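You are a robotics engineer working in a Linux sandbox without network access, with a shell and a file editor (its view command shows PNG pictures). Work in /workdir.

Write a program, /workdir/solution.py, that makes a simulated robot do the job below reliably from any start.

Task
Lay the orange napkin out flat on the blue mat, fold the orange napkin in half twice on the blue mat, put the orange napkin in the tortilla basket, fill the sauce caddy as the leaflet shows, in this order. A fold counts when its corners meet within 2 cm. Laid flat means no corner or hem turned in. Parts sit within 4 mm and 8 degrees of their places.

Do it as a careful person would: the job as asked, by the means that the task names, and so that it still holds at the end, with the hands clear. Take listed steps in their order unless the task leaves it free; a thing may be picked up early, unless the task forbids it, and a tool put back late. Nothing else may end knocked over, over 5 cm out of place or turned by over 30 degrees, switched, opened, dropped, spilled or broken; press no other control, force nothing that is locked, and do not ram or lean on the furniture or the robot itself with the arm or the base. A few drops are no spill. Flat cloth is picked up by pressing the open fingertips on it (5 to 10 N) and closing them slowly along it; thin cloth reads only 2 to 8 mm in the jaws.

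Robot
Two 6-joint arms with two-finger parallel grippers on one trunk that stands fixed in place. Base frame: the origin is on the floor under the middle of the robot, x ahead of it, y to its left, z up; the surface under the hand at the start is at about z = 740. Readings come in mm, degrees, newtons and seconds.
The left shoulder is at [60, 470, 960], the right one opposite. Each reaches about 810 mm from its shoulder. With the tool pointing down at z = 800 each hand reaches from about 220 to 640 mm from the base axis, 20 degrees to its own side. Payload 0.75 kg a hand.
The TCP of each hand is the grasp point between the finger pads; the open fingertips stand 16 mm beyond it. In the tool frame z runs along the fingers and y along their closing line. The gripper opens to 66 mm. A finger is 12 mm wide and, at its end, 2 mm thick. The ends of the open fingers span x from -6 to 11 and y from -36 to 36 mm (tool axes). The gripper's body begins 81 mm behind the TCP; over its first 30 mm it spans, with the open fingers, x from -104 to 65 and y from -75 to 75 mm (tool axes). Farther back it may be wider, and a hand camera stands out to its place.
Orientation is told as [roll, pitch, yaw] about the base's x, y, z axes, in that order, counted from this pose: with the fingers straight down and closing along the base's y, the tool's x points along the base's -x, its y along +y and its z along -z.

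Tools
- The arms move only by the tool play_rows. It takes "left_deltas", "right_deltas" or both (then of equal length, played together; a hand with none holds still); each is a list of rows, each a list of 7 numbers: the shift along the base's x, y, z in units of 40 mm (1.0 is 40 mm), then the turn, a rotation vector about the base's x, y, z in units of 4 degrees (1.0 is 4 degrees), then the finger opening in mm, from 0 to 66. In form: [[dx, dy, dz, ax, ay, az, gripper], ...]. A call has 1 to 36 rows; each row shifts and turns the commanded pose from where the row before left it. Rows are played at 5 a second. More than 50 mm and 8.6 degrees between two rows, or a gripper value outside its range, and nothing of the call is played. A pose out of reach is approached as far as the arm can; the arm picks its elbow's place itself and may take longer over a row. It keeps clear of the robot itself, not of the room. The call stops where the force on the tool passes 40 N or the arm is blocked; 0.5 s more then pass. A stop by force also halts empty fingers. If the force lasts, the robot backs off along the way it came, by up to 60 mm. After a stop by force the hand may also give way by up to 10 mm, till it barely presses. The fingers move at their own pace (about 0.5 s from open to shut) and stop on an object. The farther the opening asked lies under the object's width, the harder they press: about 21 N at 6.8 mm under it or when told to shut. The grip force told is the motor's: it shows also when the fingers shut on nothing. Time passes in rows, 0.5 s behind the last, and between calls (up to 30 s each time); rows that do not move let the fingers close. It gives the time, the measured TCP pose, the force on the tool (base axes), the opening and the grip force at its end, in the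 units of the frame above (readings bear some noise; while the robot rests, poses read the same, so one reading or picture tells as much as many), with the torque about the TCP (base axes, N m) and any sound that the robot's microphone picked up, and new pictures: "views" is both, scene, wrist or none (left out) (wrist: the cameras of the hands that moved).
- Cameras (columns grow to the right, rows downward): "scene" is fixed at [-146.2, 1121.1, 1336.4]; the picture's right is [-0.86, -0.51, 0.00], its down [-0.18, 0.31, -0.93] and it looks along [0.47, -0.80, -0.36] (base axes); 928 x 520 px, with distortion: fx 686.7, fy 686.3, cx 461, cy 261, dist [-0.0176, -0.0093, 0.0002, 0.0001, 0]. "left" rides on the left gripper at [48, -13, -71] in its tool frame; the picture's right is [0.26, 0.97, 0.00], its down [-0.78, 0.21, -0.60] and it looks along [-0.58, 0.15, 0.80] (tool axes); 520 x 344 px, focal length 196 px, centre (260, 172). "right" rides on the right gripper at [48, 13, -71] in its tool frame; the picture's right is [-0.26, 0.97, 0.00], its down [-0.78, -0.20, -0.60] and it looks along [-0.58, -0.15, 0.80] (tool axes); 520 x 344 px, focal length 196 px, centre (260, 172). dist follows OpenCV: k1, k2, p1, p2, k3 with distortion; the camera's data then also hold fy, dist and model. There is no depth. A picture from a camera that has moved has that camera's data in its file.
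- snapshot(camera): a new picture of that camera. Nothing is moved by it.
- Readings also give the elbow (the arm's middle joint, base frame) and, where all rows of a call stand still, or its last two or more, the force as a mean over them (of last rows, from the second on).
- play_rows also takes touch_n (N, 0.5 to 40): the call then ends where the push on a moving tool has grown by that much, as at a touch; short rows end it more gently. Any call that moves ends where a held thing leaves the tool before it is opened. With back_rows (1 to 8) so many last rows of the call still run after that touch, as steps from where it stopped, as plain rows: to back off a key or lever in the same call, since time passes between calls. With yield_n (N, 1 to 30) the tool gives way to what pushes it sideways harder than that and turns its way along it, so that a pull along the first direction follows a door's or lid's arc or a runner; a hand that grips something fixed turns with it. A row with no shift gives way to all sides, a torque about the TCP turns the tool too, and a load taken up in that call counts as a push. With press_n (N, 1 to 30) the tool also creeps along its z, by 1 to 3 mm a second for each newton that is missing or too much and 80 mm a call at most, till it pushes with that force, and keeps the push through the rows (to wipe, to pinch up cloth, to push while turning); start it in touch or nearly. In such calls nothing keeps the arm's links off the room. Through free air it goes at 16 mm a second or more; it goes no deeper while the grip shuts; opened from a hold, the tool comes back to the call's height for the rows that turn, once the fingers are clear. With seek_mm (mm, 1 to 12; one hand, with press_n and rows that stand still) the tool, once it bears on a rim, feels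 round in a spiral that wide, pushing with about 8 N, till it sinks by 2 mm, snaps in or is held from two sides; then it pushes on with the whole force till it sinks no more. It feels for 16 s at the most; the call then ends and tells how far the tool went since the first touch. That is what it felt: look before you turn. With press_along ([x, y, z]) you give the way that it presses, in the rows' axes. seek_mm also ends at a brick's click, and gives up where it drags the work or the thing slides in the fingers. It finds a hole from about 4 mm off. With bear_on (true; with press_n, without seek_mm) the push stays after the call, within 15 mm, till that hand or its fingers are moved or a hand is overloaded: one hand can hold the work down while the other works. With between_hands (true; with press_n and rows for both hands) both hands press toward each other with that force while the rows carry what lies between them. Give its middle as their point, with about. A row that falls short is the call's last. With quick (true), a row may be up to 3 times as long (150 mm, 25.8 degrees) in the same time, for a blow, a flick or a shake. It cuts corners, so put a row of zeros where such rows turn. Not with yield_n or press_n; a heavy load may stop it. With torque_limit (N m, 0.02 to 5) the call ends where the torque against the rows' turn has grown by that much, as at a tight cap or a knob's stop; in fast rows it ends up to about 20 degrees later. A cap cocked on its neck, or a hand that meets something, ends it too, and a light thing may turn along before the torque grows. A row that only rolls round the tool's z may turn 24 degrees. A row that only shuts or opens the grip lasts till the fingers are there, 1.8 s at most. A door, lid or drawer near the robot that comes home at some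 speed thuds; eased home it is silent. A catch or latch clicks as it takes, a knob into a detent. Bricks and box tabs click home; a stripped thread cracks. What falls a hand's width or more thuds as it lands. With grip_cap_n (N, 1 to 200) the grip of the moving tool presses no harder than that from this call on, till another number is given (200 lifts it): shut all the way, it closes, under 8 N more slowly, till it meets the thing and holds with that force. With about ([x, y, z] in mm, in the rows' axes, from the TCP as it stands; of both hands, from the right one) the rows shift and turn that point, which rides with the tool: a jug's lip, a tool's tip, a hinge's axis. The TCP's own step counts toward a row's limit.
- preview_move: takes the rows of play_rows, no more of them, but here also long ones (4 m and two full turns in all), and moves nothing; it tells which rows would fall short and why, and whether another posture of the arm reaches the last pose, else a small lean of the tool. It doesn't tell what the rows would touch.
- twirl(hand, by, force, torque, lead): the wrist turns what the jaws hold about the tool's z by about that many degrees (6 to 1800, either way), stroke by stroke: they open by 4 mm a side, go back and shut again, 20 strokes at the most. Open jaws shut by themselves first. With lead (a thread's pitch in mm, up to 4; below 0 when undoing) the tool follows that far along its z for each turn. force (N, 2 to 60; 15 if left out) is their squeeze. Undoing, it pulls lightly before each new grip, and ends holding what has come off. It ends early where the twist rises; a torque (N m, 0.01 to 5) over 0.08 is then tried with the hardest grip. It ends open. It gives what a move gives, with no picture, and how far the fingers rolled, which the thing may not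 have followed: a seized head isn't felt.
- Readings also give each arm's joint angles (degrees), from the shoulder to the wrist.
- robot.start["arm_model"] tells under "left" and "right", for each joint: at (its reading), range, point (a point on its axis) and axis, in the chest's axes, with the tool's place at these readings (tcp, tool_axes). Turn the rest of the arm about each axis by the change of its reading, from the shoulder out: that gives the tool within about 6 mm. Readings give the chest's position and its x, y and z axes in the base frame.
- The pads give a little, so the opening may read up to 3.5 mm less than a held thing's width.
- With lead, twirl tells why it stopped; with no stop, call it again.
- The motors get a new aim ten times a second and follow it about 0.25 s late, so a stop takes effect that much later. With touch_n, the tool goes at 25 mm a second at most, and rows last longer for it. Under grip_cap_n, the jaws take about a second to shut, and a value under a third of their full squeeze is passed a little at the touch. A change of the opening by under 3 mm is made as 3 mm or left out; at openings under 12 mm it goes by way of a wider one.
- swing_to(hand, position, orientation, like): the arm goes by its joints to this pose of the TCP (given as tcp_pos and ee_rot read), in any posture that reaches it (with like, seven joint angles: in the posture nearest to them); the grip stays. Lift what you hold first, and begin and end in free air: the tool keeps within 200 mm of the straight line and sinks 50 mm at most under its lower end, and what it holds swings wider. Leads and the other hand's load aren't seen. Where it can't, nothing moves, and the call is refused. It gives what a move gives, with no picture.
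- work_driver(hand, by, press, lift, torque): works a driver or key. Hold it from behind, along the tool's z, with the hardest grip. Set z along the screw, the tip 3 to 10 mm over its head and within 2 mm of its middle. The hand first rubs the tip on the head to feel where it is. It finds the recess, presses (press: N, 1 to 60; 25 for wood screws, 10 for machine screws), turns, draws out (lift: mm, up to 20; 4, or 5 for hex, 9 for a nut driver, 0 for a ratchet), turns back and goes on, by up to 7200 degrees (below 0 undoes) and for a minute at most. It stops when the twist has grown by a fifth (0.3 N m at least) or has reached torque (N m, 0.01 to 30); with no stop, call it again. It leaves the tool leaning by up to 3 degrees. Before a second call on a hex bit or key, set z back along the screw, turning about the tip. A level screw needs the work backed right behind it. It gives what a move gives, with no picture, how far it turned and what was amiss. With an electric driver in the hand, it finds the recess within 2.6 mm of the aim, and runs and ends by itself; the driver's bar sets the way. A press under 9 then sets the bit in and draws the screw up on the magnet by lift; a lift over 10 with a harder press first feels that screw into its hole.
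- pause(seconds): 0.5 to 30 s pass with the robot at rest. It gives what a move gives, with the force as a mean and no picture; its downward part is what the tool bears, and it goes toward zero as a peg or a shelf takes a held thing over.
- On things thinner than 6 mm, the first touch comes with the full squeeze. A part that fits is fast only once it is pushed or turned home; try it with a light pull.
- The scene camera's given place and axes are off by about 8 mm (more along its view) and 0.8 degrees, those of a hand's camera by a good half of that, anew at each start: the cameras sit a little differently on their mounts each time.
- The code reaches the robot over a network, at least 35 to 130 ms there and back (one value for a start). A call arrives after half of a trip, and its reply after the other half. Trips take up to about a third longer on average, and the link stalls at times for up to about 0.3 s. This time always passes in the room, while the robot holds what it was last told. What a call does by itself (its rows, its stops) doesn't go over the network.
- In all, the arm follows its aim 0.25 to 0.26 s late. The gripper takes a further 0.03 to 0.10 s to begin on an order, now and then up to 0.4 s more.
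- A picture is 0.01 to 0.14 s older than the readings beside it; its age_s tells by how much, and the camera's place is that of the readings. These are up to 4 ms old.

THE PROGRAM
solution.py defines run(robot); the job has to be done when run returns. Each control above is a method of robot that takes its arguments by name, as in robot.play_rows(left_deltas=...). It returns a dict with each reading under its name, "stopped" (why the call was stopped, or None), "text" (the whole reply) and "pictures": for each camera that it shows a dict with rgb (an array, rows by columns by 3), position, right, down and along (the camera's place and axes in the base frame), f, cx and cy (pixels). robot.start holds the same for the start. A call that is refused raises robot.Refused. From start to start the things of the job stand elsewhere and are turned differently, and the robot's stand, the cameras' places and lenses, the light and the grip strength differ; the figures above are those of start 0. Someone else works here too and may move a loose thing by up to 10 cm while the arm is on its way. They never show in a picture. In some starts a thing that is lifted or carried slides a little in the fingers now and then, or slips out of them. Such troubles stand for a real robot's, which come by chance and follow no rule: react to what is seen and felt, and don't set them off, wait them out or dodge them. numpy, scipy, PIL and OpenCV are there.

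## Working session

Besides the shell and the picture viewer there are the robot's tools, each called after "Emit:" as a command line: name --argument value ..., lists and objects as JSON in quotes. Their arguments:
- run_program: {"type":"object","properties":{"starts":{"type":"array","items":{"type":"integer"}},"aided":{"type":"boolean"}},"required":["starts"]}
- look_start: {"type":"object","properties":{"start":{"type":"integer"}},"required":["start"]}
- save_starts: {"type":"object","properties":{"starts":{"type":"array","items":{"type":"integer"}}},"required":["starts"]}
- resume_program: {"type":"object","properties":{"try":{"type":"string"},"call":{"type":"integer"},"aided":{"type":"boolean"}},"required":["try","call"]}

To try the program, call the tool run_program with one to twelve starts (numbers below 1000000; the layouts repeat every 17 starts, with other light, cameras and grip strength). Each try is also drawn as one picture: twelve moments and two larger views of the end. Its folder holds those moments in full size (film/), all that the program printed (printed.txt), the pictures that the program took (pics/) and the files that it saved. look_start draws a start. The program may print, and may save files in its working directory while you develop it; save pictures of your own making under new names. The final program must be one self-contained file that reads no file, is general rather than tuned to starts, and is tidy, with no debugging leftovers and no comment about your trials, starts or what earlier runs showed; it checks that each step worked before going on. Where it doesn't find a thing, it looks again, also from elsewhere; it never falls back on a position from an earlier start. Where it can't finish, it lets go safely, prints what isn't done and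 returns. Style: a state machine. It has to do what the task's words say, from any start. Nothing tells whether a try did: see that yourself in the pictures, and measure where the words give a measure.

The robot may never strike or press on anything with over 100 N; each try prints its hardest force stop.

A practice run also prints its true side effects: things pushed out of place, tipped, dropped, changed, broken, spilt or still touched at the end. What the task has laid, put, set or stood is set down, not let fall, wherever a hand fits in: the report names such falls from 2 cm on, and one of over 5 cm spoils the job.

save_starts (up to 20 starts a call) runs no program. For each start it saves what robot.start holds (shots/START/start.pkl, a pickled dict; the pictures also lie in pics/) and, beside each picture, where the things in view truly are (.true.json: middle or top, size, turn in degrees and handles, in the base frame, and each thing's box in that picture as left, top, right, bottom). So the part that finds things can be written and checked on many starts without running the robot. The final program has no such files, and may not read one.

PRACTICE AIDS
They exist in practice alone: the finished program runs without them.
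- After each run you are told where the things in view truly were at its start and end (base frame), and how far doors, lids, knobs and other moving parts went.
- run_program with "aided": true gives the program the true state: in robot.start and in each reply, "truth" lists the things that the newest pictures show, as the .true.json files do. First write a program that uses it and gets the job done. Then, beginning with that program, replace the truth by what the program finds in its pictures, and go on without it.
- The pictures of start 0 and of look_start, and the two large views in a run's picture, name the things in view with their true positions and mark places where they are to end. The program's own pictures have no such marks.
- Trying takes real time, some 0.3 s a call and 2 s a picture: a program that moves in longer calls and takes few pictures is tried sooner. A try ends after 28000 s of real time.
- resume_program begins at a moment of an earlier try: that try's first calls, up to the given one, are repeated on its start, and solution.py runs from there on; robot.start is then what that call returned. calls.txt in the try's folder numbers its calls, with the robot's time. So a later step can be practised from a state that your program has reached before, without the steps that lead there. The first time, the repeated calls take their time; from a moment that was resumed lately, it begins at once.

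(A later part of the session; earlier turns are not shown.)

```bash
cd /workdir; cat src/e_sheet.py; cat src/d_room.py
```

```text
# ---------------------------------------------------------------- the napkin as it lies

SIZE = 300.0              # of the napkin
CELL = 2.0                # size of a cell of the top view
PITCH = 40.0              # of the pale stripes
MARGINS = (23.0, 35.0)    # from a hem to the middle of the first pale stripe


class Sheet:
    """The napkin seen from above: its outline, and which parts of that are true hems."""

    def __init__(self, views, centre, half=280.0, z=MAT_Z + 1.5):
        steps = np.arange(-half, half + 1, CELL)
        self.origin = np.asarray(centre[:2]) - half
        grid = np.stack(np.meshgrid(steps + centre[0], steps + centre[1], [z]), -1)[:, :, 0]
        warmth, pale, straw, weight = [], [], [], []
        for view in views:
            pixels = view.project(grid)
            image = balanced(view)
            red, green, blue = (sample(image[..., c], pixels) + 3 for c in range(3))
            sharpness = norm(view.project(grid + [1, 0, 0]) - pixels) * norm(
                view.project(grid + [0, 1, 0]) - pixels)
            weight.append(view.sees(pixels) * (red + green + blue > 110) * sharpness ** 2)
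            warmth.append(np.minimum((red - blue) / (red + blue) + 0.12,
                                     (red - green) / (red + green) + 0.035))
            pale.append(np.minimum(green / red, 1))
            straw.append((green - blue > 0.52 * (red - blue)) & (green > 1.28 * blue) & (red > green)
                         & (sample(view.rgb[..., 0], pixels) < 248) & (weight[-1] > 0))
        weight = np.array(weight)
        self.known = weight.sum(0) > 0
        self.pale = (weight * pale).sum(0) / (weight.sum(0) + 1e-12)
        warmth = np.where(weight > 0, warmth, 1).min(0)
        basket = cv2.morphologyEx(np.any(straw, 0).astype(np.uint8), cv2.MORPH_OPEN, np.ones((9, 9)))
        self.mask = self.largest_piece(self.known & (warmth > 0) & ~cv2.dilate(basket, np.ones((5, 5))).astype(bool))
        self.area = self.mask.sum() * CELL ** 2
        if self.area > 0:
            self.middle = self.place(np.argwhere(self.mask)[:, ::-1].mean(0))
            self.trace()

    def place(self, cells):
        return self.origin + CELL * np.asarray(cells)

    def read(self, image, points):
        return sample(image.astype(np.float32), (points - self.origin) / CELL)

    def largest_piece(self, cloth):
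        """The piece with the most orange and pale in it, with its holes filled."""
        cloth = cv2.morphologyEx(cloth.astype(np.uint8), cv2.MORPH_OPEN, np.ones((2, 2)))
        count, labels = cv2.connectedComponents(cloth)
        orange = np.bincount(labels[self.pale < 0.68], minlength=count)
        orange[0] = 0
        mask = np.zeros_like(cloth)
        if orange.max() * CELL ** 2 > 2500:
            piece = (labels == orange.argmax()).astype(np.uint8)
            cv2.drawContours(mask, cv2.findContours(piece, cv2.RETR_EXTERNAL, 1)[0], -1, 1, -1)
        return mask

    def trace(self):
        """The outline at even steps, anticlockwise; its bends, hems and tips."""
        fine = cv2.resize(cv2.GaussianBlur(self.mask * 255, (0, 0), 0.8), None, fx=2, fy=2)
        contour = max(cv2.findContours((fine > 127).astype(np.uint8), cv2.RETR_EXTERNAL, 1)[0], key=len)
        points = self.place((contour[::-1, 0] - 0.5) / 2)
        points = gaussian_filter1d(points, 1.5, axis=0, mode="wrap")
        way = np.r_[0, np.cumsum(norm(np.diff(points, axis=0)))]
        even = np.arange(0, way[-1], CELL)
        self.outline = np.column_stack([np.interp(even, way, part) for part in points.T])
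        ahead = np.roll(self.outline, -12, 0) - self.outline
        behind = self.outline - np.roll(self.outline, 12, 0)
        self.bend = wrap(bearing(ahead.T) - bearing(behind.T))
        self.hem = self.find_hems()
        peaks = (self.bend == maximum_filter1d(self.bend, 21, mode="wrap")) & (self.bend > 28)
        self.tips = np.flatnonzero(peaks)

    def find_hems(self):
        """A hem has a stripe running beside it at the right distance; a crease mostly has not."""
        tangent = np.roll(self.outline, -7, 0) - np.roll(self.outline, 7, 0)
        tangent /= norm(tangent)[:, None] + 1e-9
        inward = across(tangent.T).T
        depths = np.arange(7, 52, 2.0)
        points = (self.outline[:, None, None] + depths[:, None, None] * inward[:, None, None]
                  + np.linspace(-14, 14, 8)[:, None] * tangent[:, None, None])
        profile = np.percentile(self.read(self.pale, points), 30, axis=2)
        inside = self.read(self.mask, points).mean((1, 2)) > 0.8
        dark, light = np.percentile(self.pale[self.mask > 0], [20, 92])
        stripe = np.max([profile[:, np.abs(off) <= 2].max(1) - np.maximum(
            profile[:, (off <= -10) & (off > -26)].mean(1), profile[:, off >= 10].mean(1))
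            for off in depths - np.array(MARGINS)[:, None]], 0)
        hem = inside & (stripe > 0.45 * (light - dark))
        return median_filter(hem.astype(np.uint8), 11, mode="wrap") > 0

    def hem_between(self, first, second):
        """The length of true hem on a nearly straight stretch of outline between two tips."""
        count, length = len(self.outline), 0.0
        for a, b in ((first, second), (second, first)):
            stretch = np.arange(a, a + (b - a) % count) % count
            if len(stretch) * CELL < 1.15 * norm(self.outline[a] - self.outline[b]):
                length = max(length, self.hem[stretch].sum() * CELL)
        return length

    def cornerness(self, tip):
        """How much a tip of the outline looks like one of the napkin's own corners."""
        low, high = sorted(self.hem[(tip + way * np.arange(8, 26)) % len(self.hem)].mean()
                           for way in (-1, 1))
        square = abs(self.bend[tip] - 88) < 30
        return (0.6 * low + 0.4 * high) * square + 0.3 * min(self.bend[tip] / 90, 1.2)

    def inside(self, tip, depth):
        """The point that lies so far inside a tip of the outline, and the way in."""
        point = self.outline[tip]
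        cells = self.place(np.argwhere(self.mask)[:, ::-1])
        inward = unit(cells[norm(cells - point) < 45].mean(0) - point)
        return point + depth * inward, inward

    def corners(self):
        """Where the straight sides meet: near left, near right, far right, far left."""
        axes = turn2(wrap(cv2.minAreaRect(np.float32(self.outline))[2], 90))
        corners = []
        for signs in np.array([[-1, 1], [-1, -1], [1, -1], [1, 1]]):
            points = self.outline @ axes * signs
            corner = points[points.sum(1).argmax()].copy()
            for axis in (0, 1, 0, 1):
                back = corner[1 - axis] - points[:, 1 - axis]
                side = points[(back > 14) & (back < 60) & (points[:, axis] > corner[axis] - 45), axis]
                corner[axis] = np.median(side) if len(side) else corner[axis]
            corners.append(axes @ (corner * signs))
        return np.array(corners)

    def sides(self):
        """Lengths of the near, right, far and left side."""
        return norm(np.roll(self.corners, -1, 0) - self.corners)

    def blunt(self):
        """How far the outline stays away from each corner."""
        return norm(self.outline - self.corners[:, None]).min(1)

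    def hemmed(self):
        """For each half of each side, the share that is true hem."""
        ends = np.linspace(self.corners, np.roll(self.corners, -1, 0), 22, axis=1)[:, 2:-2]
        nearest = norm(self.outline - ends[..., None, :]).argmin(-1)
        return self.hem[nearest].reshape(8, -1).mean(1)

    def share(self, point, first, second, reach=14.0):
        """The share of cloth in the small square that these two directions span from a point."""
        steps = np.linspace(0, reach, 6)
        return self.read(self.mask, point + steps[:, None, None] * first + steps[:, None] * second).mean()

    def outer_corner(self, guess, first, second):
        """The outline's corner near a guess, or None; `first` and `second` lead into the cloth."""
        steps, corner = np.arange(-30, 31, 1.0), guess
        for normal, tangent in ((first, second), (second, first)) * 2:
            lines = corner + np.arange(10, 42, 4.0)[:, None, None] * tangent + steps[:, None] * normal
            cloth = self.read(self.mask, lines) > 0.5
            good = cloth.any(1) & ~cloth[:, 0] & (self.read(self.known, lines).min(1) > 0.5)
            if good.sum() < 4:
                return None
            corner = corner + (np.median(steps[cloth.argmax(1)][good]) - 0.5) * normal
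        return corner

    def top_corner(self, guess, first, second, margins):
        """The top layer's corner near a guess, told by the stripes that run beside its two hems."""
        pale = np.where(cv2.erode(self.mask, np.ones((3, 3))) > 0, self.pale, np.median(self.pale[self.mask > 0]))
        offsets, slopes = np.arange(-PITCH / 2, PITCH / 2, 0.5), np.arange(-0.2, 0.21, 0.02)
        run, lines = np.arange(14, 95, 4.0), []
        for normal, tangent, margin in zip((first, second), (second, first), margins):
            depth = margin + offsets[:, None, None] + slopes[:, None] * (run - 50)
            score = sum(weight * self.read(pale, guess + (depth + stripe)[..., None] * normal
                                           + run[:, None] * tangent).mean(-1)
                        for stripe, weight in ((0, 1), (PITCH, 0.6)))
            score = gaussian_filter(score, (3, 1), mode=("wrap", "nearest"))
            row, column = np.unravel_index(score.argmax(), score.shape)
            lines.append((offsets[row], slopes[column]))
        (offset_a, slope_a), (offset_b, slope_b) = lines
        depths = np.linalg.solve([[1, -slope_a], [-slope_b, 1]], [offset_a - 50 * slope_a, offset_b - 50 * slope_b])
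        return guess + depths @ [first, second]

    def within(self, point, number, first, second):
        """The point, moved in as far as it lies beyond the two sides that meet at that corner."""
        return point + np.maximum((self.corners[number] - point) @ np.c_[first, second], 0) @ [first, second]

    def margins(self):
        """Of a spread napkin: how far the first stripes lie from the near, far, left and right hem."""
        near_left, near_right, far_right, far_left = self.corners
        axes = np.array([unit(far_left + far_right - near_left - near_right),
                         unit(near_right + far_right - near_left - far_left)])
        shift = sum(axes @ (self.top_corner(corner, *axes * np.c_[signs], [np.mean(MARGINS)] * 2) - corner)
                    for corner, signs in zip(self.corners, ([1, 1], [1, -1], [-1, -1], [-1, 1])))
        (near, far), (left, right) = (MARGINS[::-1] if part > 0 else MARGINS for part in shift)
        return {"near": near, "far": far, "left": left, "right": right}

    def is_flat(self):
        return (self.area > 0.89 * SIZE ** 2 and np.abs(self.sides() - SIZE + 6).max() < 20
                and self.blunt().max() < 14 and self.hemmed().min() > 0.5)


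def balanced(view):
    """The picture with the camera's colour cast taken out, judged by the green table."""
    image = view.rgb.astype(np.float32)
    table = is_table(smooth(view.rgb)) & (view.free > 0) & (image.max(2) < 250)
    if table.sum() < 2000:
        return image
    colour = np.median(image[table], 0)
    return image * TABLE_COLOUR * colour[1] / colour


TABLE_COLOUR = np.array([0.82, 1.0, 0.77], np.float32)


# ---------------------------------------------------------------- keeping clear

LEAFLET_WIDTH, LEAFLET_TOP, LEAFLET_SLOPE = 440.0, 1010.0, 0.33
TRUNK = np.array([85.0, 960.0])    # its front and its top


class Room:
    """What stands round the mat, and hand poses that keep clear of it."""

    def __init__(self, arms, mat):
        self.arms, self.mat = arms, mat
        self.leaflet = mat[:2] + [MAT_HALF[0] + 5, -LEAFLET_WIDTH / 2], along(90)
        self.leaflet_seen = False
        self.posts = {}    # for each thing, rows of x, y, radius and top that cover it

    def to_leaflet(self, points, height):
        """About how far these points are from the leaflet; below 0 behind it."""
        end, direction = self.leaflet
        beside, before = np.moveaxis((points - end) @ np.c_[direction, across(direction)], -1, 0)
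        return functools.reduce(np.maximum, [0.95 * (before + LEAFLET_SLOPE * (height - TABLE_Z)),
                                             height - LEAFLET_TOP, -beside - 20, beside - LEAFLET_WIDTH])

    def posts_but(self, name):
        return np.vstack([rows for other, rows in self.posts.items() if other != name] + [np.zeros((1, 4))])

    def gap(self, balls, but=None):
        """The least distance from these balls to the things on the table, the leaflet and the trunk."""
        (centres, radii), posts = balls, self.posts_but(but)
        beside = np.maximum(norm(centres[:, None, :2] - posts[:, :2]) - posts[:, 2], 0)
        above = np.maximum(centres[:, 2:] - posts[:, 3], 0)
        trunk = (centres[:, [0, 2]] - TRUNK).max(1)
        return (np.min([self.to_leaflet(centres[:, :2], centres[:, 2]), np.hypot(beside, above).min(1), trunk], 0)
                - radii).min()

    def blank_out(self, views, names):
        """Mark the leaflet and the named things as not seen in these views."""
        (end, direction), circle = self.leaflet, along(np.arange(0, 360, 30)).T
        lean = at(-LEAFLET_SLOPE * across(direction), 1) * (LEAFLET_TOP - TABLE_Z)
        solids = [[at(end + (first + width) * direction + 8 * across(direction), TABLE_Z) + rise * lean
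                   for width in (0, 40) for rise in (0, 1)] for first in np.arange(-35, LEAFLET_WIDTH, 40)]
        solids += [[at(post[:2] + (post[2] + 5) * way, z) for way in circle for z in (TABLE_Z, post[3] + 5)]
                   for name in names for post in np.array(self.posts.get(name, []))]
        for view, solid in itertools.product(views, solids):
            if ((solid - view.position) @ view.axes[:, 2]).min() > 30:
                cv2.fillConvexPoly(view.free, cv2.convexHull(np.int32(view.project(solid))), 0)

    def highest(self, start, end, but=None):
        """The top of the tallest thing near the line between two places."""
        posts = self.posts_but(but)
        near = norm(np.linspace(start, end, 30)[:, None] - posts[:, :2]).min(0) < posts[:, 2] + 70
        return posts[near, 3].max(initial=TABLE_Z)

    def grip_cost(self, side, point, heading, tilt, opening, name):
        """How awkward it is to have the fingers so on both sides of that point of a thing."""
        arm, axes = self.arms[side], tool(heading, tilt)
        tip, twist = point + 12 * axes[:, 2], wrap(heading - arm.outward(point))
        if max(arm.overreach(axes, tip), arm.overreach(axes, tip + 45 * UP)) > -4 or abs(twist) > 153:
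            return np.inf
        balls = arm.balls(axes, tip, opening)
        gap = self.gap(balls, but=name)
        bend = np.degrees(np.arccos(unit(balls[0][-8] - balls[0][-1]) @ axes[:, 2]))
        cost = (max(20 - gap, 0) / 5) ** 2 + (twist / 80) ** 2
        return cost + (max(35 - bend, 0) / 10) ** 2 + (max(bend - 105, 0) / 5) ** 2 if gap > -3 else np.inf

    def astride(self, side, point, tilt, opening, name):
        """The best (cost, heading) for tilted fingers on both sides of an upright thing."""
        return min((self.grip_cost(side, point, heading, tilt, opening, name), heading)
                   for heading in self.arms[side].outward(point) + np.arange(-152, 153, 8.0))

    def stances(self, side, tip, heading, opening, strict=25.0, cant=np.eye(3)):
        """Poses with level fingertips at that point, best first: (cost, heading, axes, balls)."""
        arm, found = self.arms[side], []
        outward = arm.outward(tip)
        turns = np.arange(-100, 101, 10.0)
        for own in heading + 180 * np.round((outward - heading) / 180) + turns:
            for tilt in np.arange(-24, 43, 6.0) if abs(own - outward) <= 100 else ():
                axes = cant @ tool(own, tilt)
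                if arm.overreach(axes, tip) <= 0:
                    balls = arm.balls(axes, tip, opening)
                    gap = self.gap(balls)
                    if gap > 8:
                        cost = (wrap(own - heading, 180) / strict) ** 2 + (tilt / 30) ** 2
                        cost += ((own - outward) / 150) ** 2 + (max(25 - gap, 0) / 12) ** 2
                        found.append((cost, own, axes, balls))
        return sorted(found, key=lambda stance: stance[0])

    def together(self, choices):
        """The cheapest stances of one or two hands that leave room between them, or None."""
        if len(choices) == 1:
            return next(({side: found[0]} for side, found in choices.items() if found), None)
        pairs = sorted(itertools.product(choices["left"][:60], choices["right"][:60]),
                       key=lambda pair: pair[0][0] + pair[1][0])
        return next((dict(zip(HANDS, pair)) for pair in pairs[:1500]
                     if apart(pair[0][3], pair[1][3]) > 25), None)

    def carrying(self, tips, headings):
        """Tool axes for shut hands at these points, near the given headings and well clear."""
        best = -np.inf, None
        for share, lean in itertools.product((1, 0.6, 0.3, 0), (0, 12, 24, 36, -12)):
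            axes, balls = {}, []
            for side, tip in tips.items():
                arm = self.arms[side]
                outward = arm.outward(tip)
                heading = outward + share * np.clip(wrap(headings[side] - outward), -115, 115)
                axes[side] = arm.leaned(tip, tool(heading), lean)
                balls.append(arm.balls(axes[side], tip, 30))
            gap = min([self.gap(b) for b in balls] + [apart(*balls) - 15] * (len(balls) - 1)
                      if len(balls) > 1 else [self.gap(balls[0])])
            if gap > 12:
                return axes
            best = max(best, (gap, axes), key=lambda entry: entry[0])
        return best[1]
```

```bash
cd /workdir; cat src/c_rig.py; cat src/a_core.py
```

```text
# ---------------------------------------------------------------- both arms

def pose(tip=None, axes=None, grip=None, pace=45.0):
    """A waypoint of the fingertips; what is left out stays. `pace` is in mm a row."""
    return tip, axes, grip, pace


def apart(first, second):
    """The least distance between two sets of balls."""
    return (norm(first[0][:, None] - second[0]) - first[1][:, None] - second[1]).min()


def in_step(ways):
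    """The hands' ways as lists of equal length."""
    ways = {side: way if isinstance(way, list) else [way] for side, way in ways.items()}
    count = max(map(len, ways.values()))
    return {side: way + [pose()] * (count - len(way)) for side, way in ways.items()}


class Leg:
    """A straight move between two readings; the wrist rolls the way that its range allows."""

    def __init__(self, arm, here, there, grip, pace):
        self.start, self.shift, self.grip = here[0], there[1] - here[1], grip
        self.roll = np.array([0, 0, arm.roll_sign * (there[2][5] - here[2][5])])
        self.swing = turn_of(there[0] @ turn(-self.roll) @ here[0].T)
        turning = max(norm(turn_of(self.axes(u + 0.01) @ self.axes(u).T)) for u in (0, 0.5, 1))
        self.rows = max(norm(self.shift) / pace, 100 * turning / 8.4, 1)

    def axes(self, share):
        return turn(self.swing * share) @ self.start @ turn(self.roll * share)

    def played(self, shares):
        return [[*self.shift * (b - a) / 40, *turn_of(self.axes(b) @ self.axes(a).T) / 4, self.grip]
                for a, b in zip(shares, shares[1:])]


class Rig:
    """Moves the arms to true poses and takes pictures."""

    def __init__(self, robot):
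        self.robot = robot
        self.arms = {side: Arm(side, robot.start) for side in HANDS}
        self.reply = robot.start
        self.stopped = None
        self.patience = 3

    def tip(self, side):
        return self.arms[side].pose()[1]

    def axes(self, side):
        return self.arms[side].pose()[0]

    def play(self, rows, **options):
        """Play rows in as many calls as they need; gives the number of a row that fell short."""
        total, press = len(next(iter(rows.values()))), options.get("press_n")
        for first in range(0, total, 36):
            parts = {side: np.array(r[first:first + 36], float) for side, r in rows.items()}
            led = {side + "_deltas": self.arms[side].leading(part, press).tolist()
                   for side, part in parts.items()}
            self.reply = self.robot.play_rows(**led, **options)
            self.stopped = self.reply["stopped"]
            for side, arm in self.arms.items():
                if side in parts:
                    arm.follow(self.reply, parts[side], press)
                else:
                    arm.note(self.reply)
            short = re.search(r"out of reach.*?row (\d+)", self.reply["text"])
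            if self.stopped or short:
                return first + int(short.group(1)) if short and not self.stopped else None
        return None

    def move(self, ways, rest=0, **options):
        """Go through each hand's waypoints, the hands keeping step; true unless stopped."""
        ways = in_step(ways)
        count = len(next(iter(ways.values())))
        legs = {side: self.legs(self.arms[side], way) for side, way in ways.items()}
        rows, ends = {side: [] for side in ways}, []
        for number in range(count):
            steps = int(np.ceil(max(legs[side][number].rows for side in ways)))
            shares = np.linspace(0, 1, steps + 1)
            if number == count - 1 and max(norm(legs[s][number].shift) for s in ways) > 13 * steps:
                shares = np.insert(shares, -1, 1 - 0.32 / steps)
            for side in ways:
                rows[side] += legs[side][number].played(shares)
            ends.append(len(rows[side]))
        for side in ways:
            rows[side] += [[0] * 6 + [rows[side][-1][6]]] * rest
        short = self.play(rows, **options)
        # A row that falls short ends its call: go on from there, but not for ever.
        if short and short < ends[-1] and self.patience > 0:
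            self.patience -= 1
            done = np.searchsorted(ends, short, side="right")
            self.move({side: way[done:] for side, way in ways.items()}, rest, **options)
            self.patience += 1
        return not self.stopped

    @staticmethod
    def legs(arm, way):
        (axes, tip), grip = arm.pose(), arm.grip
        here, legs = (arm.read_axes, arm.read_tcp, arm.joints), []
        for new_tip, new_axes, new_grip, pace in way:
            grip = grip if new_grip is None else new_grip
            there = here
            if new_tip is not None or new_axes is not None:
                tip = tip if new_tip is None else np.asarray(new_tip, float)
                axes = axes if new_axes is None else new_axes
                there = arm.reading_for(arm.leaned(tip, axes), tip, here[2])
            legs.append(Leg(arm, here, there, grip, pace))
            here = there
        return legs

    def settle(self, goals, within=2.0, tries=2):
        """Take up what the soft joints left of a move; goals are (tip, axes) for each hand."""
        for _ in range(tries):
            off = {s: pose(*goal, pace=6) for s, goal in goals.items()
                   if norm(goal[0] - self.tip(s)) > within}
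            if not off:
                break
            self.move(off)

    def picture(self, side):
        """A new picture of a hand's camera, with the readings."""
        return self.arms[side].raw(self.robot.snapshot(camera=side)["pictures"][side])

    def view(self, side):
        return self.arms[side].view(self.picture(side))

    def closest(self, *turns):
        """How close the arms come to each other over these moves."""
        poses, least = {side: arm.pose() for side, arm in self.arms.items()}, np.inf
        for ways in map(in_step, turns):
            for stops in zip(*ways.values()):
                goals = dict(poses)
                for side, (tip, axes, _, _) in zip(ways, stops):
                    tip = poses[side][1] if tip is None else np.asarray(tip)
                    goals[side] = self.arms[side].leaned(tip, poses[side][0] if axes is None else axes), tip
                for share in np.linspace(0.2, 1, 5):
                    least = min(least, apart(*(self.arms[side].balls(
                        turn(share * turn_of(goals[side][0] @ axes.T)) @ axes,
                        tip + share * (goals[side][1] - tip)) for side, (axes, tip) in poses.items())))
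                poses = goals
        return least

    def travel(self, ways, **options):
        """Move through free air: both hands at once, or in turn if they would come too close."""
        plans = [[ways]]
        if len(ways) == 2:
            plans += [[{side: ways[side]} for side in order] for order in (HANDS, HANDS[::-1])]
        turns = max(plans, key=lambda plan: min(self.closest(*plan) + 8 * (len(plan) == 1), 40))
        return all([self.move(ways, **options) for ways in turns])

    def look(self, ways):
        """Move, come to rest and give the views of the hands that moved."""
        self.travel(ways, rest=2)
        return [self.view(side) for side in ways]


# Left-hand poses (x, y, z, heading, tilt) for the calibration; the right hand mirrors them.
SURVEY = {
    "left": [(330, 150, 960, -45, -10), (400, 140, 890, -92, 0), (400, 110, 880, -52, 28),
             (290, 150, 830, -48, 10), (300, 110, 1030, -5, -15), (520, 200, 960, -100, 5)],
    "right": [(330, -200, 960, 45, -10), (400, -200, 900, 92, 0), (400, -170, 900, 52, 28),
              (300, -170, 900, 40, 5), (300, -150, 1030, 5, -15), (540, -420, 980, 110, 15)]}


def survey(rig, lift=0.0):
    """Photograph the mat from several postures and calibrate the arms; gives the mat's place."""
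    raws = {side: [] for side in HANDS}
    for stops in zip(*(SURVEY[side] for side in HANDS)):
        rig.move({side: pose([x, y, z + lift], tool(heading, tilt), OPEN)
                  for side, (x, y, z, heading, tilt) in zip(HANDS, stops)}, rest=2)
        for side in HANDS:
            raws[side].append(rig.picture(side))
    for arm in rig.arms.values():
        arm.errors = np.zeros(15)
    mat, miss = calibrate(rig.arms, raws)
    return mat if miss < 1.0 else None
"""Spread and fold the napkin, lay it in the basket, then fill the sauce caddy.

Lengths are in mm and angles in degrees. All poses are true poses in the base
frame: each arm first calibrates itself on the mat and on its own fingers.
"""
import functools
import itertools
import re

import cv2
import numpy as np
from scipy.ndimage import gaussian_filter, gaussian_filter1d, map_coordinates, maximum_filter1d, median_filter
from scipy.optimize import least_squares

HANDS = ("left", "right")
UP = np.array([0.0, 0.0, 1.0])
TABLE_Z = 740.0
MAT_Z = 742.0
MAT_HALF = np.array([190.0, 200.0])
OPEN = 66.0
TIP = np.array([3.5, 0.0, 16.0])    # middle between the fingertips, tool frame
WRIST_REACH = 592.0                 # from the shoulder to the wrist, with a margin
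HAND_LENGTH = 200.0                 # from the wrist to the TCP
LEAST_RISE = 12.5                   # of the upper arm over the level
LINK_LENGTH = 305.0                 # upper arm and forearm

# Balls (x, y, z in the tool frame, radius) that cover the hand's body and one shut finger.
BODY = np.array([[-3, y, -96, 21] for y in np.linspace(-56, 56, 6)]
                + [[x, y, z, radius] for y in (-12, 12) for x, z, radius in
                   ((48, -78, 17), (25, -88, 13), (-38, -122, 20), (-64, -116, 22), (-88, -104, 21))]
                + [[0, 0, -130, 38], [0, 0, -168, 42]])
FINGER = np.array([[3, 2, 11, 5], [3, 4, -3, 8], [2, 7, -19, 13], [12, 11, -44, 15], [-12, 11, -44, 15],
                   [-2, 20, -70, 22]])

# Outline of the two open fingers in the left camera's view (tool frame):
# inner edge, tip, outer edge. The right camera sees its mirror image.
FINGERS = np.array([
    [[-14.6, -35.3, -46.7], [-1.4, -32.9, 16.1], [9.0, -32.9, 16.1], [21.2, -50.8, -36.7]],
    [[-14.8, 33.1, -46.7], [-1.4, 32.9, 16.0], [8.8, 32.9, 16.1], [18.0, 43.6, -22.0]]])


class Trouble(Exception):
    """The job cannot go on."""


# ---------------------------------------------------------------- geometry

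def unit(v):
    return np.asarray(v, float) / (np.linalg.norm(v) + 1e-9)


def norm(v):
    return np.linalg.norm(v, axis=-1)


def wrap(angle, period=360.0):
    return (angle + period / 2) % period - period / 2


def bearing(v):
    return np.degrees(np.arctan2(v[1], v[0]))


def along(angle):
    return np.array([np.cos(np.radians(angle)), np.sin(np.radians(angle))])


def across(v):
    """The plane vector turned by a quarter turn to the left."""
    return np.array([-v[1], v[0]])


def at(xy, z):
    return np.array([xy[0], xy[1], z], float)


def turn(rotvec):
    return cv2.Rodrigues(np.radians(np.asarray(rotvec, float)))[0]


def turn_of(matrix):
    return np.degrees(cv2.Rodrigues(np.asarray(matrix, float))[0].ravel())


def turn2(angle):
    return turn([0, 0, angle])[:2, :2]


def tool(heading, tilt=0.0, roll=0.0):
    """Tool axes: the camera looks towards `heading`, the fingers lean that way by `tilt`."""
    return turn([0, 0, heading]) @ turn([0, -tilt, 0]) @ turn([roll, 0, 0]) @ np.diag([-1.0, 1, -1])


def sample(image, pixels):
    return map_coordinates(image, [pixels[..., 1], pixels[..., 0]], order=1, mode="nearest")


class View:
    """A picture with the pose of its camera."""

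    def __init__(self, picture, axes, position):
        self.rgb, self.axes, self.position = picture["rgb"], axes, position
        self.focal = picture["f"]
        self.centre = np.array([picture["cx"], picture["cy"]]) - 0.5
        self.fingers = []

    def free(self):
        """The part of the picture that the fingers do not hide."""
        free = np.ones(self.rgb.shape[:2], np.uint8)
        for root, inner, outer, back in self.fingers:
            outline = [inner + 6 * (root - inner), inner, outer, outer + 9 * (back - outer)]
            cv2.fillPoly(free, [np.int32(outline)], 0)
        return cv2.erode(free, np.ones((7, 7)))

    def project(self, points):
        local = (np.asarray(points) - self.position) @ self.axes
        return local[..., :2] / np.maximum(local[..., 2:], 1.0) * self.focal + self.centre

    def rays(self, pixels):
        flat = (np.asarray(pixels, float) - self.centre) / self.focal
        return np.concatenate([flat, np.ones(flat.shape[:-1] + (1,))], -1) @ self.axes.T

    def on_plane(self, pixels, z):
        rays = self.rays(pixels)
        depth = (z - self.position[2]) / np.minimum(rays[..., 2:], -0.02)
        return self.position[:2] + depth * rays[..., :2]

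    def shows(self, pixels, margin=0):
        size = np.array(self.rgb.shape[1::-1])
        return np.all((pixels >= margin) & (pixels <= size - 1 - margin), axis=-1)

    def sees(self, pixels):
        return self.shows(pixels, 1) & (sample(self.free, pixels) > 0)


# ---------------------------------------------------------------- one arm

class Arm:
    """Kinematics of one arm, and the errors that lie between its readings and the truth."""

    JOINTS = [0, 1, 3, 4, 5, 6]
    # Spread of: six joint offsets, base shift, camera turn and camera shift on the hand.
    SPREAD = np.array([1.3, 0.6, 0.6, 3, 2, 3] + [5.0] * 3 + [0.45] * 3 + [4.5] * 3)
    # How far friction holds each joint back, and how far it sags under the wrist and the tool.
    PLAY = np.array([0.28, -0.12, 0.4, 0.07, 0.07, 0.29])
    SAG = np.array([[0, 0.49, 1.14, 0, 0, 0], [0, 1.0, -0.28, 1.95, 1.39, 0]])

    def __init__(self, side, start):
        model = start["arm_model"][side]
        chest = np.array(start["chest position"])
        self.side = side
        self.sign = 1 if side == "left" else -1
        self.zero = np.array(model["at"])[self.JOINTS]
        self.limits = np.array(model["range"])[self.JOINTS]
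        self.joint_axes = [unit(a) for a in np.array(model["axis"])[self.JOINTS]]
        self.joint_points = np.array(model["point"])[self.JOINTS] + chest
        self.shoulder = self.joint_points[1]
        u, _, v = np.linalg.svd(np.array(model["tool_axes"]).T)
        self.zero_pose = u @ v, np.array(model["tcp"]) + chest
        self.roll_sign = np.sign(self.joint_axes[5] @ self.zero_pose[0][:, 2])
        self.errors = np.zeros(15)
        self.grip = OPEN
        self.note(start)
        self.ways = np.zeros(6)                 # the way that each joint last turned
        self.lead = self.needed_lead(self.joints)    # from the tool to its command

    def note(self, reply):
        roll, pitch, yaw = reply[self.side + "_ee_rot"]
        self.read_axes = tool(yaw, -pitch, roll)
        self.read_tcp = np.array(reply[self.side + "_tcp_pos"])
        self.joints = np.array(reply[self.side + "_joint angles"])[self.JOINTS]
        self.width = reply[self.side + "_gripper_width"]
        self.force = np.array(reply[self.side + "_force"])

    def forward(self, joints):
        """Tool axes, TCP and Jacobian."""
        rot, shift, axes, points = np.eye(3), np.zeros(3), [], []
        for axis, point, angle in zip(self.joint_axes, self.joint_points, joints - self.zero):
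            axes.append(rot @ axis)
            points.append(rot @ point + shift)
            step = turn(axes[-1] * angle)
            rot, shift = step @ rot, step @ (shift - points[-1]) + points[-1]
        tcp = rot @ self.zero_pose[1] + shift
        jacobian = np.vstack([np.transpose(axes), np.radians(np.cross(axes, tcp - points).T)])
        return rot @ self.zero_pose[0], tcp, jacobian

    def solve(self, axes, tcp, joints):
        """Joint angles for a pose, going on from the given ones."""
        for _ in range(25):
            now_axes, now_tcp, jacobian = self.forward(joints)
            miss = np.r_[turn_of(axes @ now_axes.T), tcp - now_tcp]
            if norm(miss) < 0.05:
                break
            joints = joints + self.joint_step(jacobian, miss)
            joints[2] = max(joints[2], 12)
        return joints

    @staticmethod
    def joint_step(jacobian, motion):
        step = np.linalg.solve(jacobian.T @ jacobian + 0.003 * np.eye(6), jacobian.T @ motion)
        return step * min(1.0, 20 / (np.abs(step).max() + 1e-9))

    def needed_lead(self, joints):
        """The turn and shift by which the command must lead the tool against sag and friction."""
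        axes, _, jacobian = self.forward(joints)
        hand = np.radians(np.cross(jacobian[:3].T, HAND_LENGTH * axes[:, 2])[:, 2])
        levers = np.array([jacobian[5] - hand, jacobian[5]]) / 10
        play = self.PLAY + [0, abs(levers[0, 1]), 0, 0, 0, 0]
        return jacobian @ ((self.SAG * levers).sum(0) + self.ways * play)

    def leading(self, rows, press):
        """The rows to command so that the soft arm follows the given ones."""
        joints, led = self.joints, []
        strain = (self.lead - self.needed_lead(joints)) * bool(press)
        for row in rows:
            motion = np.r_[4 * np.array(row[3:6]), 40 * np.array(row[:3])]
            step = self.joint_step(self.forward(joints)[2], motion)
            joints = joints + step
            joints[2] = max(joints[2], 12)
            self.ways = np.clip(self.ways + 14 * step * (np.abs(step) > 0.02), -1, 1)
            self.lead[:3] = turn(motion[:3]) @ self.lead[:3]
            extra = self.needed_lead(joints) + strain - self.lead
            for share in (1, 0.5, 0.25, 0):
                whole = motion + share * extra
                if norm(whole[:3]) < 8.55 and norm(whole[3:]) < 49.8:
                    break
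            self.lead = self.lead + share * extra
            led.append([*whole[3:] / 40, *whole[:3] / 4, row[6]])
        return np.array(led)

    def follow(self, reply, rows, press):
        """Take in the reply to these rows; a press leaves the command behind and below the tool."""
        axes, tcp = self.read_axes, self.read_tcp
        self.note(reply)
        self.grip = float(rows[-1][6])
        if "now the measured one" in reply["text"]:
            self.lead = np.zeros(6)
        elif press:
            asked = np.sum(rows, 0)
            self.lead[:3] += 4 * asked[3:6] - turn_of(self.read_axes @ axes.T)
            self.lead[3:5] += 40 * asked[:2] - (self.read_tcp - tcp)[:2]
            reach = norm((self.read_tcp - self.shoulder)[:2]) / 1000
            self.lead[5] = self.needed_lead(self.joints)[5] - 4.5 * reach ** 2 * (press + 1.5)
        else:
            self.lead = self.needed_lead(self.joints)

    def correction(self, joints, errors):
        """The rigid motion that takes the hand as it is read to the hand as it is."""
        read_axes, read_tcp, _ = self.forward(joints)
        axes, tcp, _ = self.forward(joints + errors[:6])
        rot = axes @ read_axes.T
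        return rot, tcp + errors[6:9] - rot @ read_tcp

    def pose(self):
        """True tool axes and the true place of the fingertips."""
        rot, shift = self.correction(self.joints, self.errors)
        axes = rot @ self.read_axes
        return axes, rot @ self.read_tcp + shift + axes @ TIP

    def reading_for(self, axes, tip, joints):
        """The axes, TCP and joint angles that are read when the fingertips truly stand so."""
        offsets = self.errors[:6]
        joints = self.solve(axes, tip - axes @ TIP - self.errors[6:9], joints + offsets) - offsets
        joints[5] = np.clip(wrap(joints[5]), -166, 166)
        return self.forward(joints)[:2] + (joints,)

    def overreach(self, axes, tip):
        """By about how much the wrist lies too far or too low for the arm; at most 0 if in reach."""
        span = tip - axes @ TIP - HAND_LENGTH * axes[:, 2] - self.shoulder
        length = norm(span)
        rise = np.arcsin(span[2] / length) + np.arccos(min(length / (2 * LINK_LENGTH), 1))
        return max(length - WRIST_REACH, 3 * (LEAST_RISE - np.degrees(rise)))

    def outward(self, point):
        return bearing(np.asarray(point)[:2] - self.shoulder[:2])

    def leaned(self, tip, axes, least=0.0):
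        """These tool axes, leaning away from the shoulder as far as it takes to reach the point."""
        sideways = at(-across(along(self.outward(tip))), 0)
        best = np.inf, axes
        for lean in np.arange(least, 70, 1.5):
            leaning = turn(lean * sideways) @ axes
            beyond = self.overreach(leaning, tip)
            if beyond <= 0:
                return leaning
            best = min(best, (beyond + lean / 20, leaning), key=lambda entry: entry[0])
        return best[1]

    def balls(self, axes, tip, opening=OPEN):
        """Centres and radii of balls that cover the hand and the forearm."""
        hand = np.vstack([BODY, FINGER + [0, opening / 2, 0, 0],
                          FINGER * [1, -1, 1, 1] - [0, opening / 2, 0, 0]])
        tcp = tip - axes @ TIP
        wrist = tcp - HAND_LENGTH * axes[:, 2]
        span = wrist - self.shoulder
        rise = np.sqrt(max(LINK_LENGTH ** 2 - span @ span / 4, 0))
        elbow = wrist - span / 2 + rise * unit(np.cross(np.cross(span, UP), span))
        forearm = np.linspace(wrist, elbow, 8)
        return np.vstack([tcp + hand[:, :3] @ axes.T, forearm]), np.r_[hand[:, 3], [40.0] * 8]

    def raw(self, picture):
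        """A picture of this hand's camera together with the arm's readings."""
        return dict(picture, joints=self.joints, tool=self.read_axes, tcp=self.read_tcp,
                    width=self.width)

    def mounted(self, raw, errors):
        """The view in the tool frame."""
        axes = raw["tool"].T @ np.column_stack([raw["right"], raw["down"], raw["along"]])
        position = raw["tool"].T @ (raw["position"] - raw["tcp"])
        return View(raw, turn(errors[9:12]) @ axes, position + errors[12:15])

    def view(self, raw, errors=None):
        """The view in the base frame."""
        errors = self.errors if errors is None else errors
        local = self.mounted(raw, errors)
        rot, shift = self.correction(raw["joints"], errors)
        position = rot @ (raw["tcp"] + raw["tool"] @ local.position) + shift
        view = View(raw, rot @ raw["tool"] @ local.axes, position)
        view.fingers = local.project(self.fingers(raw["width"]))
        return view

    def fingers(self, opening=OPEN):
        inward = np.array([[[0, 1, 0]], [[0, -1, 0]]]) * (OPEN - opening) / 2
        return (FINGERS + inward) * [1, self.sign, 1]
```

```bash
cd /workdir; for s in 20 21 22 23 24 25; do echo "--- $s"; grep -h '^== \(pinch\|two\|one\|untaken\|slip\|taut\|look\)' runs/026_start$s/dev.txt | sed -e 's/ C\[\[.*o\([A-Za-z]*\)$/ \1/' -e 's/sides=.*hem=[^ ]*//' -e 's/== //' -e 's/st=//' -e 's/ way=1//' -e 's/\.[0-9]\b//g' | tr '\n' '|' | cut -c1-1900; echo; done
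```

```text
--- 20
look spread area=0 C[[545,407,753],[573,300,742],[632,326,776],[664,443,741]] P[64,111,119,121,124,169] o0|one side=left xy=[658,417] |pinch l=(0,46,'N') |pinch l=(2,58,'N') |look spread area=28  C[[422,-51,751],[308,17,749],[434,-72,747],[590,104,743]] P[24,133,154,229,235,295] o0.29|two a=[570,101] b=[429,-47] hem=54 psi=42 edge=False |pinch l=(2,46,'N') r=(5,46,'N') |taut span=220 |look spread area=36  C[[533,-91,770],[375,-154,746],[558,-112,748],[548,126,742]] P[33,170,188,218,238,329] o0.35|two a=[513,90] b=[390,-132] hem=118 psi=24 edge=False |pinch l=(1,46,'N') r=(8,46,'N') |taut span=261 |look spread area=39  C[[344,49,753],[551,-140,759],[391,49,742],[545,180,744]] P[47,202,240,248,280,320] o0.37|two a=[544,154] b=[375,42] hem=122 psi=56 edge=False |pinch l=(1,46,'N') r=(2,46,'N') |taut span=221 |look spread area=38  C[[534,-99,779],[333,-127,750],[544,-78,745],[525,143,762]] P[23,203,217,222,242,331] o0.38|one side=right xy=[360,-115] |pinch r=(1,46,'N') |look spread area=45  C[[384,-79,750],[623,-172,760],[436,-67,755],[406,46,743]] P[53,117,127,214,256,308] o0.44|two a=[387,-56] b=[622,-154] hem=136 psi=-69 edge=False |pinch l=(1,46,'N') r=(1,46,'N') |taut span=263 |look spread area=72  C[[469,139,770],[506,-120,761],[284,-43,743],[386,220,741]] P[116,235,260,262,282,361] o0.71|two a=[391,208] b=[298,-34] hem=288 psi=21 edge=True |pinch l=(5,38,'E') r=(1,38,'E') |taut span=270 |look spread area=95  C[[269,147,759],[274,-140,761],[544,-132,757],[554,147,748]] P[270,279,285,287,392,401] o0.95|pinch l=(1,36,'E') r=(1,36,'E') |look check_halved area=50  C[[273,148,759],[270,-141,755],[276,-142,751],[277,147,763]] P[4,6,288,289,289,290] o0.49|look check_halved area=49  C[[269,153,749],[266,-142,743],[262,-139,743],[265,149,758]] P[5,6,288,291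,292,295] o0|pinch l=(1,39,'S') |look check_folded area=25  C[[263,-119,756],[266,-142,743],[263,-141,743],[260,-135,750

--- 21
look spread area=0 C[[582,427,751],[574,306,741],[659,315,768],[690,407,741]] P[85,97,110,121,136,154] o0.29|one side=left xy=[574,417] |pinch l=(4,46,'N') |look spread area=34  C[[570,136,765],[493,86,744],[389,-13,745],[441,-59,742]] P[69,92,144,154,234,234] o0.34|two a=[372,22] b=[472,-70] hem=118 psi=-46 edge=True |pinch l=(2,38,'E') r=(6,38,'E') |taut span=131 |look spread area=71  C[[262,-86,743],[268,147,743],[493,63,744],[498,-94,748]] P[157,233,236,240,275,333] o0.71|two a=[541,77] b=[287,137] hem=216 psi=102 edge=False |pinch l=(0,46,'N') r=(1,46,'N') |taut span=260 |slip why=stoppedinrow8(lefthand):theheldthingleftthetool;thecommandedposeisnowthemeasuredone |look spread area=30  C[[409,38,743],[565,-151,743],[388,-119,743],[308,-5,757]] P[110,139,158,180,245,296] o0.31|two a=[339,-55] b=[558,-147] hem=106 psi=-73 edge=False |pinch l=(2,46,'N') r=(2,46,'N') |taut span=259 |look spread area=59  C[[479,128,743],[558,-126,743],[327,-11,748],[435,128,766]] P[44,176,206,258,266,282] o0.57|two a=[344,-1] b=[565,-101] hem=270 psi=-65 edge=True |pinch l=(1,38,'E') r=(3,38,'E') |taut span=263 |look spread area=95  C[[266,-146,750],[548,-126,743],[540,152,747],[253,141,754]] P[278,283,287,287,398,405] o0.96|pinch l=(1,36,'E') r=(1,36,'E') |look check_halved area=49  C[[274,-149,750],[282,-138,753],[259,137,747],[256,142,752]] P[6,14,276,281,286,292] o0.49|look check_halved area=47  C[[273,-149,750],[267,-142,747],[246,134,748],[253,142,749]] P[9,11,277,284,284,292] o0.48|pinch l=(1,47,'S') |look check_folded area=26  C[[273,-149,750],[267,-143,745],[264,-129,755],[267,-115,757]] P[8,14,14,22,28,35] o0.26|look check_folded area=25  C[[273,-150,749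],[267,-143,745],[263,-134,757],[268,-122,757]] P[9,10,13,19,21,28] o0.26|look check_folded area=24  C[[273,-151,747],[265,-144,744],[264,-139,757],[269,-135,756]] P[5,6,10,11,15,16] o0.25|pinch l=(4,36,'S') |

--- 22
look spread area=0 C[[591,413,753],[617,298,742],[687,347,767],[697,459,741]] P[85,112,116,116,118,180] o0.31|one side=left xy=[593,389] |pinch l=(6,46,'N') |look spread area=29  C[[600,128,769],[499,83,743],[374,3,743],[418,-59,742]] P[76,111,148,163,258,261] o0|two a=[601,108] b=[376,25] hem=108 psi=69 edge=False |pinch l=(4,46,'N') r=(7,46,'N') |taut span=260 |look spread area=32  C[[551,159,748],[343,-6,752],[550,-124,743],[358,-42,766]] P[39,209,238,265,279,283] o0.33|two a=[537,138] b=[370,-3] hem=122 psi=52 edge=False |pinch l=(2,46,'N') r=(2,46,'N') |taut span=257 |slip why=stoppedinrow17(lefthand):theheldthingleftthetool;thecommandedposeisnowthemeasuredone |look spread area=34  C[[210,-72,746],[218,-150,766],[230,-149,750],[267,-111,744]] P[12,53,63,69,78,80] o0.16|one side=right xy=[280,-126] |pinch r=(7,46,'N') |look spread area=18  C[[458,-128,743],[516,-212,743],[566,-214,754],[449,-74,748]] P[50,55,102,138,153,182] o0.19|two a=[459,-105] b=[567,-188] hem=0 psi=-44 edge=False |pinch l=(2,46,'N') r=(2,46,'N') |taut span=206 |look spread area=77  C[[298,164,754],[288,-114,751],[521,-107,753],[548,138,762]] P[233,246,251,278,351,362] o0.77|two a=[305,154] b=[295,-99] hem=284 psi=2 edge=True |pinch l=(7,38,'E') r=(7,38,'E') |untaken  |look spread area=77  C[[292,171,752],[285,-113,747],[521,-107,753],[549,138,756]] P[236,247,259,284,360,364] o0.76|two a=[300,160] b=[293,-98] hem=218 psi=1 edge=True |pinch l=(3,38,'E') r=(6,38,'E') |taut span=269 |look spread area=95  C[[547,151,743],[542,-135,743],[254,-132,743],[264,156,757]] P[283,286,288,288,402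,407] o0.95|pinch l=(1,36,'S') r=(1,36,'S') |look check_halved area=50  C[[276,162,751],[264,-127,755],[259,-135,743],[264,154,757]] P[9,14,281,289,289,297] o0|look check_halved area=49  C[[264,160,751],[250,-124,752],[256,-136,746],[260,156,751]] P[6,13,280,284,292,296] o0.49|pinch l=(8,39,'S') |look check_halved a

--- 23
look spread area=8 C[[578,315,753],[599,180,742],[637,208,782],[689,306,741]] P[47,111,111,122,137,155] o0.29|one side=left xy=[575,280] |pinch l=(2,46,'N') |look spread area=27  C[[620,73,743],[582,46,749],[458,-13,743],[505,-77,743]] P[47,79,137,145,183,189] o0.27|two a=[611,51] b=[497,-103] hem=0 psi=27 edge=False |pinch l=(3,46,'N') r=(4,46,'N') |taut span=204 |look spread area=34  C[[594,102,743],[569,86,744],[416,-91,762],[558,-125,743]] P[30,146,211,230,234,263] o0.35|two a=[435,-91] b=[595,-156] hem=152 psi=-69 edge=True |pinch l=(2,38,'E') r=(1,38,'E') |taut span=242 |slip why=None |look spread area=25  C[[430,5,759],[413,-106,749],[512,-126,743],[583,-190,752]] P[96,101,112,155,190,248] o0.27|two a=[414,-66] b=[602,-218] hem=60 psi=-55 edge=False |pinch l=(4,46,'N') r=(2,46,'N') |taut span=254 |look spread area=44  C[[581,104,743],[535,87,754],[423,-123,745],[593,-142,747]] P[49,171,236,238,246,277] o0.43|one side=right xy=[602,-156] |pinch r=(3,46,'N') |look spread area=30  C[[456,-62,751],[442,-2,761],[485,-128,746],[603,-195,743]] P[62,72,133,136,198,251] o0.29|two a=[455,5] b=[467,-146] hem=166 psi=-3 edge=True |pinch l=(1,38,'E') r=(2,38,'E') |taut span=183 |look spread area=79  C[[321,56,744],[545,11,746],[587,-94,750],[385,-185,743]] P[113,222,228,249,253,305] o0.79|two a=[340,39] b=[433,-185] hem=280 psi=-23 edge=False |pinch l=(1,46,'N') r=(1,46,'N') |taut span=259 |look spread area=64  C[[557,92,768],[352,25,750],[412,-111,743],[542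,-167,747]] P[142,149,216,249,259,270] o0.64|two a=[361,16] b=[400,-150] hem=172 psi=-13 edge=True |pinch l=(0,38,'E') r=(2,38,'E') |taut span=202 |look spread area=79  C[[313,27,750],[603,66,743],[575,-97,745],[359,-211,743]] P[165,242,244,290,293,369] o0.79|two a=[589,61] b=[327,22] hem=286 psi=81 edge=True |pinch l=(0,38,'E') r=(7,38,'E') |pinch l=(50,50,'E') |slip why=None |

--- 24
look spread area=0 C[[572,371,752],[631,256,742],[662,281,772],[686,397,741]] P[40,117,118,127,129,151] o0.29|one side=left xy=[581,340] |pinch l=(3,46,'N') |look spread area=21  C[[591,40,755],[545,18,746],[465,-62,765],[535,-20,742]] P[39,51,82,82,113,162] o0|two a=[630,85] b=[513,-82] hem=0 psi=29 edge=False |pinch l=(8,46,'N') r=(2,46,'N') |taut span=258 |look spread area=44  C[[542,41,744],[388,-83,746],[545,-161,757],[449,-37,743]] P[76,121,157,175,198,202] o0.44|two a=[585,68] b=[410,-72] hem=196 psi=51 edge=False |pinch l=(2,46,'N') r=(0,46,'N') |pinch r=(4,58,'N') |taut span=256 |look spread area=74  C[[542,74,751],[588,-190,761],[363,-119,743],[448,154,741]] P[123,236,263,268,286,371] o0.73|two a=[446,145] b=[367,-102] hem=282 psi=17 edge=True |pinch l=(0,38,'E') r=(1,38,'E') |pinch l=(1,50,'E') |taut span=247 |look spread area=91  C[[313,121,752],[301,-173,745],[592,-166,746],[605,89,743]] P[255,291,294,294,400,401] o0.91|two a=[315,114] b=[303,-155] hem=296 psi=2 edge=True |pinch l=(5,38,'E') r=(27,38,'E') |taut span=272 |look spread area=97  C[[585,108,743],[595,-181,756],[317,-206,743],[293,87,746]] P[279,289,293,294,404,413] o0.97|pinch l=(0,36,'E') r=(1,36,'E') |look spread area=61  C[[449,95,764],[477,-186,752],[326,-208,743],[298,85,746]] P[151,153,282,294,325,327] o0.61|two a=[303,79] b=[327,-189] hem=290 psi=-5 edge=True |pinch l=(15,38,'E') r=(6,38,'E') |taut span=273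 |look spread area=98  C[[309,109,743],[302,-185,743],[593,-191,743],[597,93,747]] P[284,288,291,294,405,413] o0.99|pinch l=(1,36,'E') r=(7,36,'E') |look check_halved area=50  C[[317,112,743],[308,-183,743],[322,-180,750],[332,98,752]] P[14,21,278,282,292,295] o0.51|look check_halved area=49  C[[317,112,743],[305,-183,743],[303,-181,743],[315,100,750]] P[3,12,281,283,293,295] o0|pinch l=(15,39,'S') |look check_folded area=34  C[[298,70,743],[306,-183,743],[289,-170,741],[315,-167,748]

--- 25
look spread area=0 C[[557,454,742],[585,319,742],[622,336,773],[665,454,741]] P[41,108,126,135,138,157] o0|one side=left xy=[570,433] |pinch l=(2,46,'N') |look spread area=27  C[[561,121,754],[414,9,743],[420,-51,752],[433,55,743]] P[50,60,107,144,185,222] o0.27|two a=[585,106] b=[397,-60] hem=14 psi=46 edge=False |pinch l=(2,46,'N') r=(8,46,'N') |taut span=261 |look spread area=37  C[[519,138,765],[324,64,749],[531,-112,760],[348,42,743]] P[33,196,209,239,250,272] o0.38|two a=[348,61] b=[513,-113] hem=106 psi=-47 edge=False |pinch l=(1,46,'N') r=(1,46,'N') |taut span=260 |look spread area=81  C[[291,158,743],[521,162,760],[515,-117,762],[294,-117,742]] P[221,230,275,279,355,360] o0.82|two a=[304,140] b=[309,-98] hem=282 psi=-0 edge=False |pinch l=(5,46,'N') r=(1,46,'N') |taut span=245 |look spread area=80  C[[516,145,750],[284,127,745],[326,-159,754],[507,-114,753]] P[187,233,259,289,328,358] o0|two a=[301,112] b=[336,-135] hem=280 psi=-7 edge=False |pinch l=(1,46,'N') r=(1,46,'N') |taut span=249 |look spread area=81  C[[288,137,745],[508,144,747],[525,-138,767],[315,-146,743]] P[210,220,283,284,348,363] o0.81|two a=[304,121] b=[331,-128] hem=298 psi=-6 edge=False |pinch l=(7,46,'N') r=(1,46,'N') |taut span=256 |look spread area=85  C[[531,142,765],[273,114,743],[322,-173,756],[510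,-123,750]] P[195,260,266,291,335,378] o0.85|two a=[281,105] b=[320,-160] hem=298 psi=-9 edge=True |pinch l=(6,38,'E') r=(7,38,'E') |untaken  |look spread area=86  C[[531,142,765],[275,113,743],[316,-175,756],[503,-121,744]] P[195,258,264,291,327,383] o0.85|two a=[282,104] b=[316,-160] hem=290 psi=-8 edge=True |pinch l=(0,38,'E') r=(7,38,'E') |taut span=269 |look spread area=96  C[[257,167,747],[539,147,758],[541,-138,743],[250,-118,743]] P[283,285,285,292,392,417] o0.97|pinch l=(1,36,'E') r=(1,36,'E') |look check_halved area=52  C[[261,166,748],[275,166,747],[263,-126,757],[253,-118,743]] 
```

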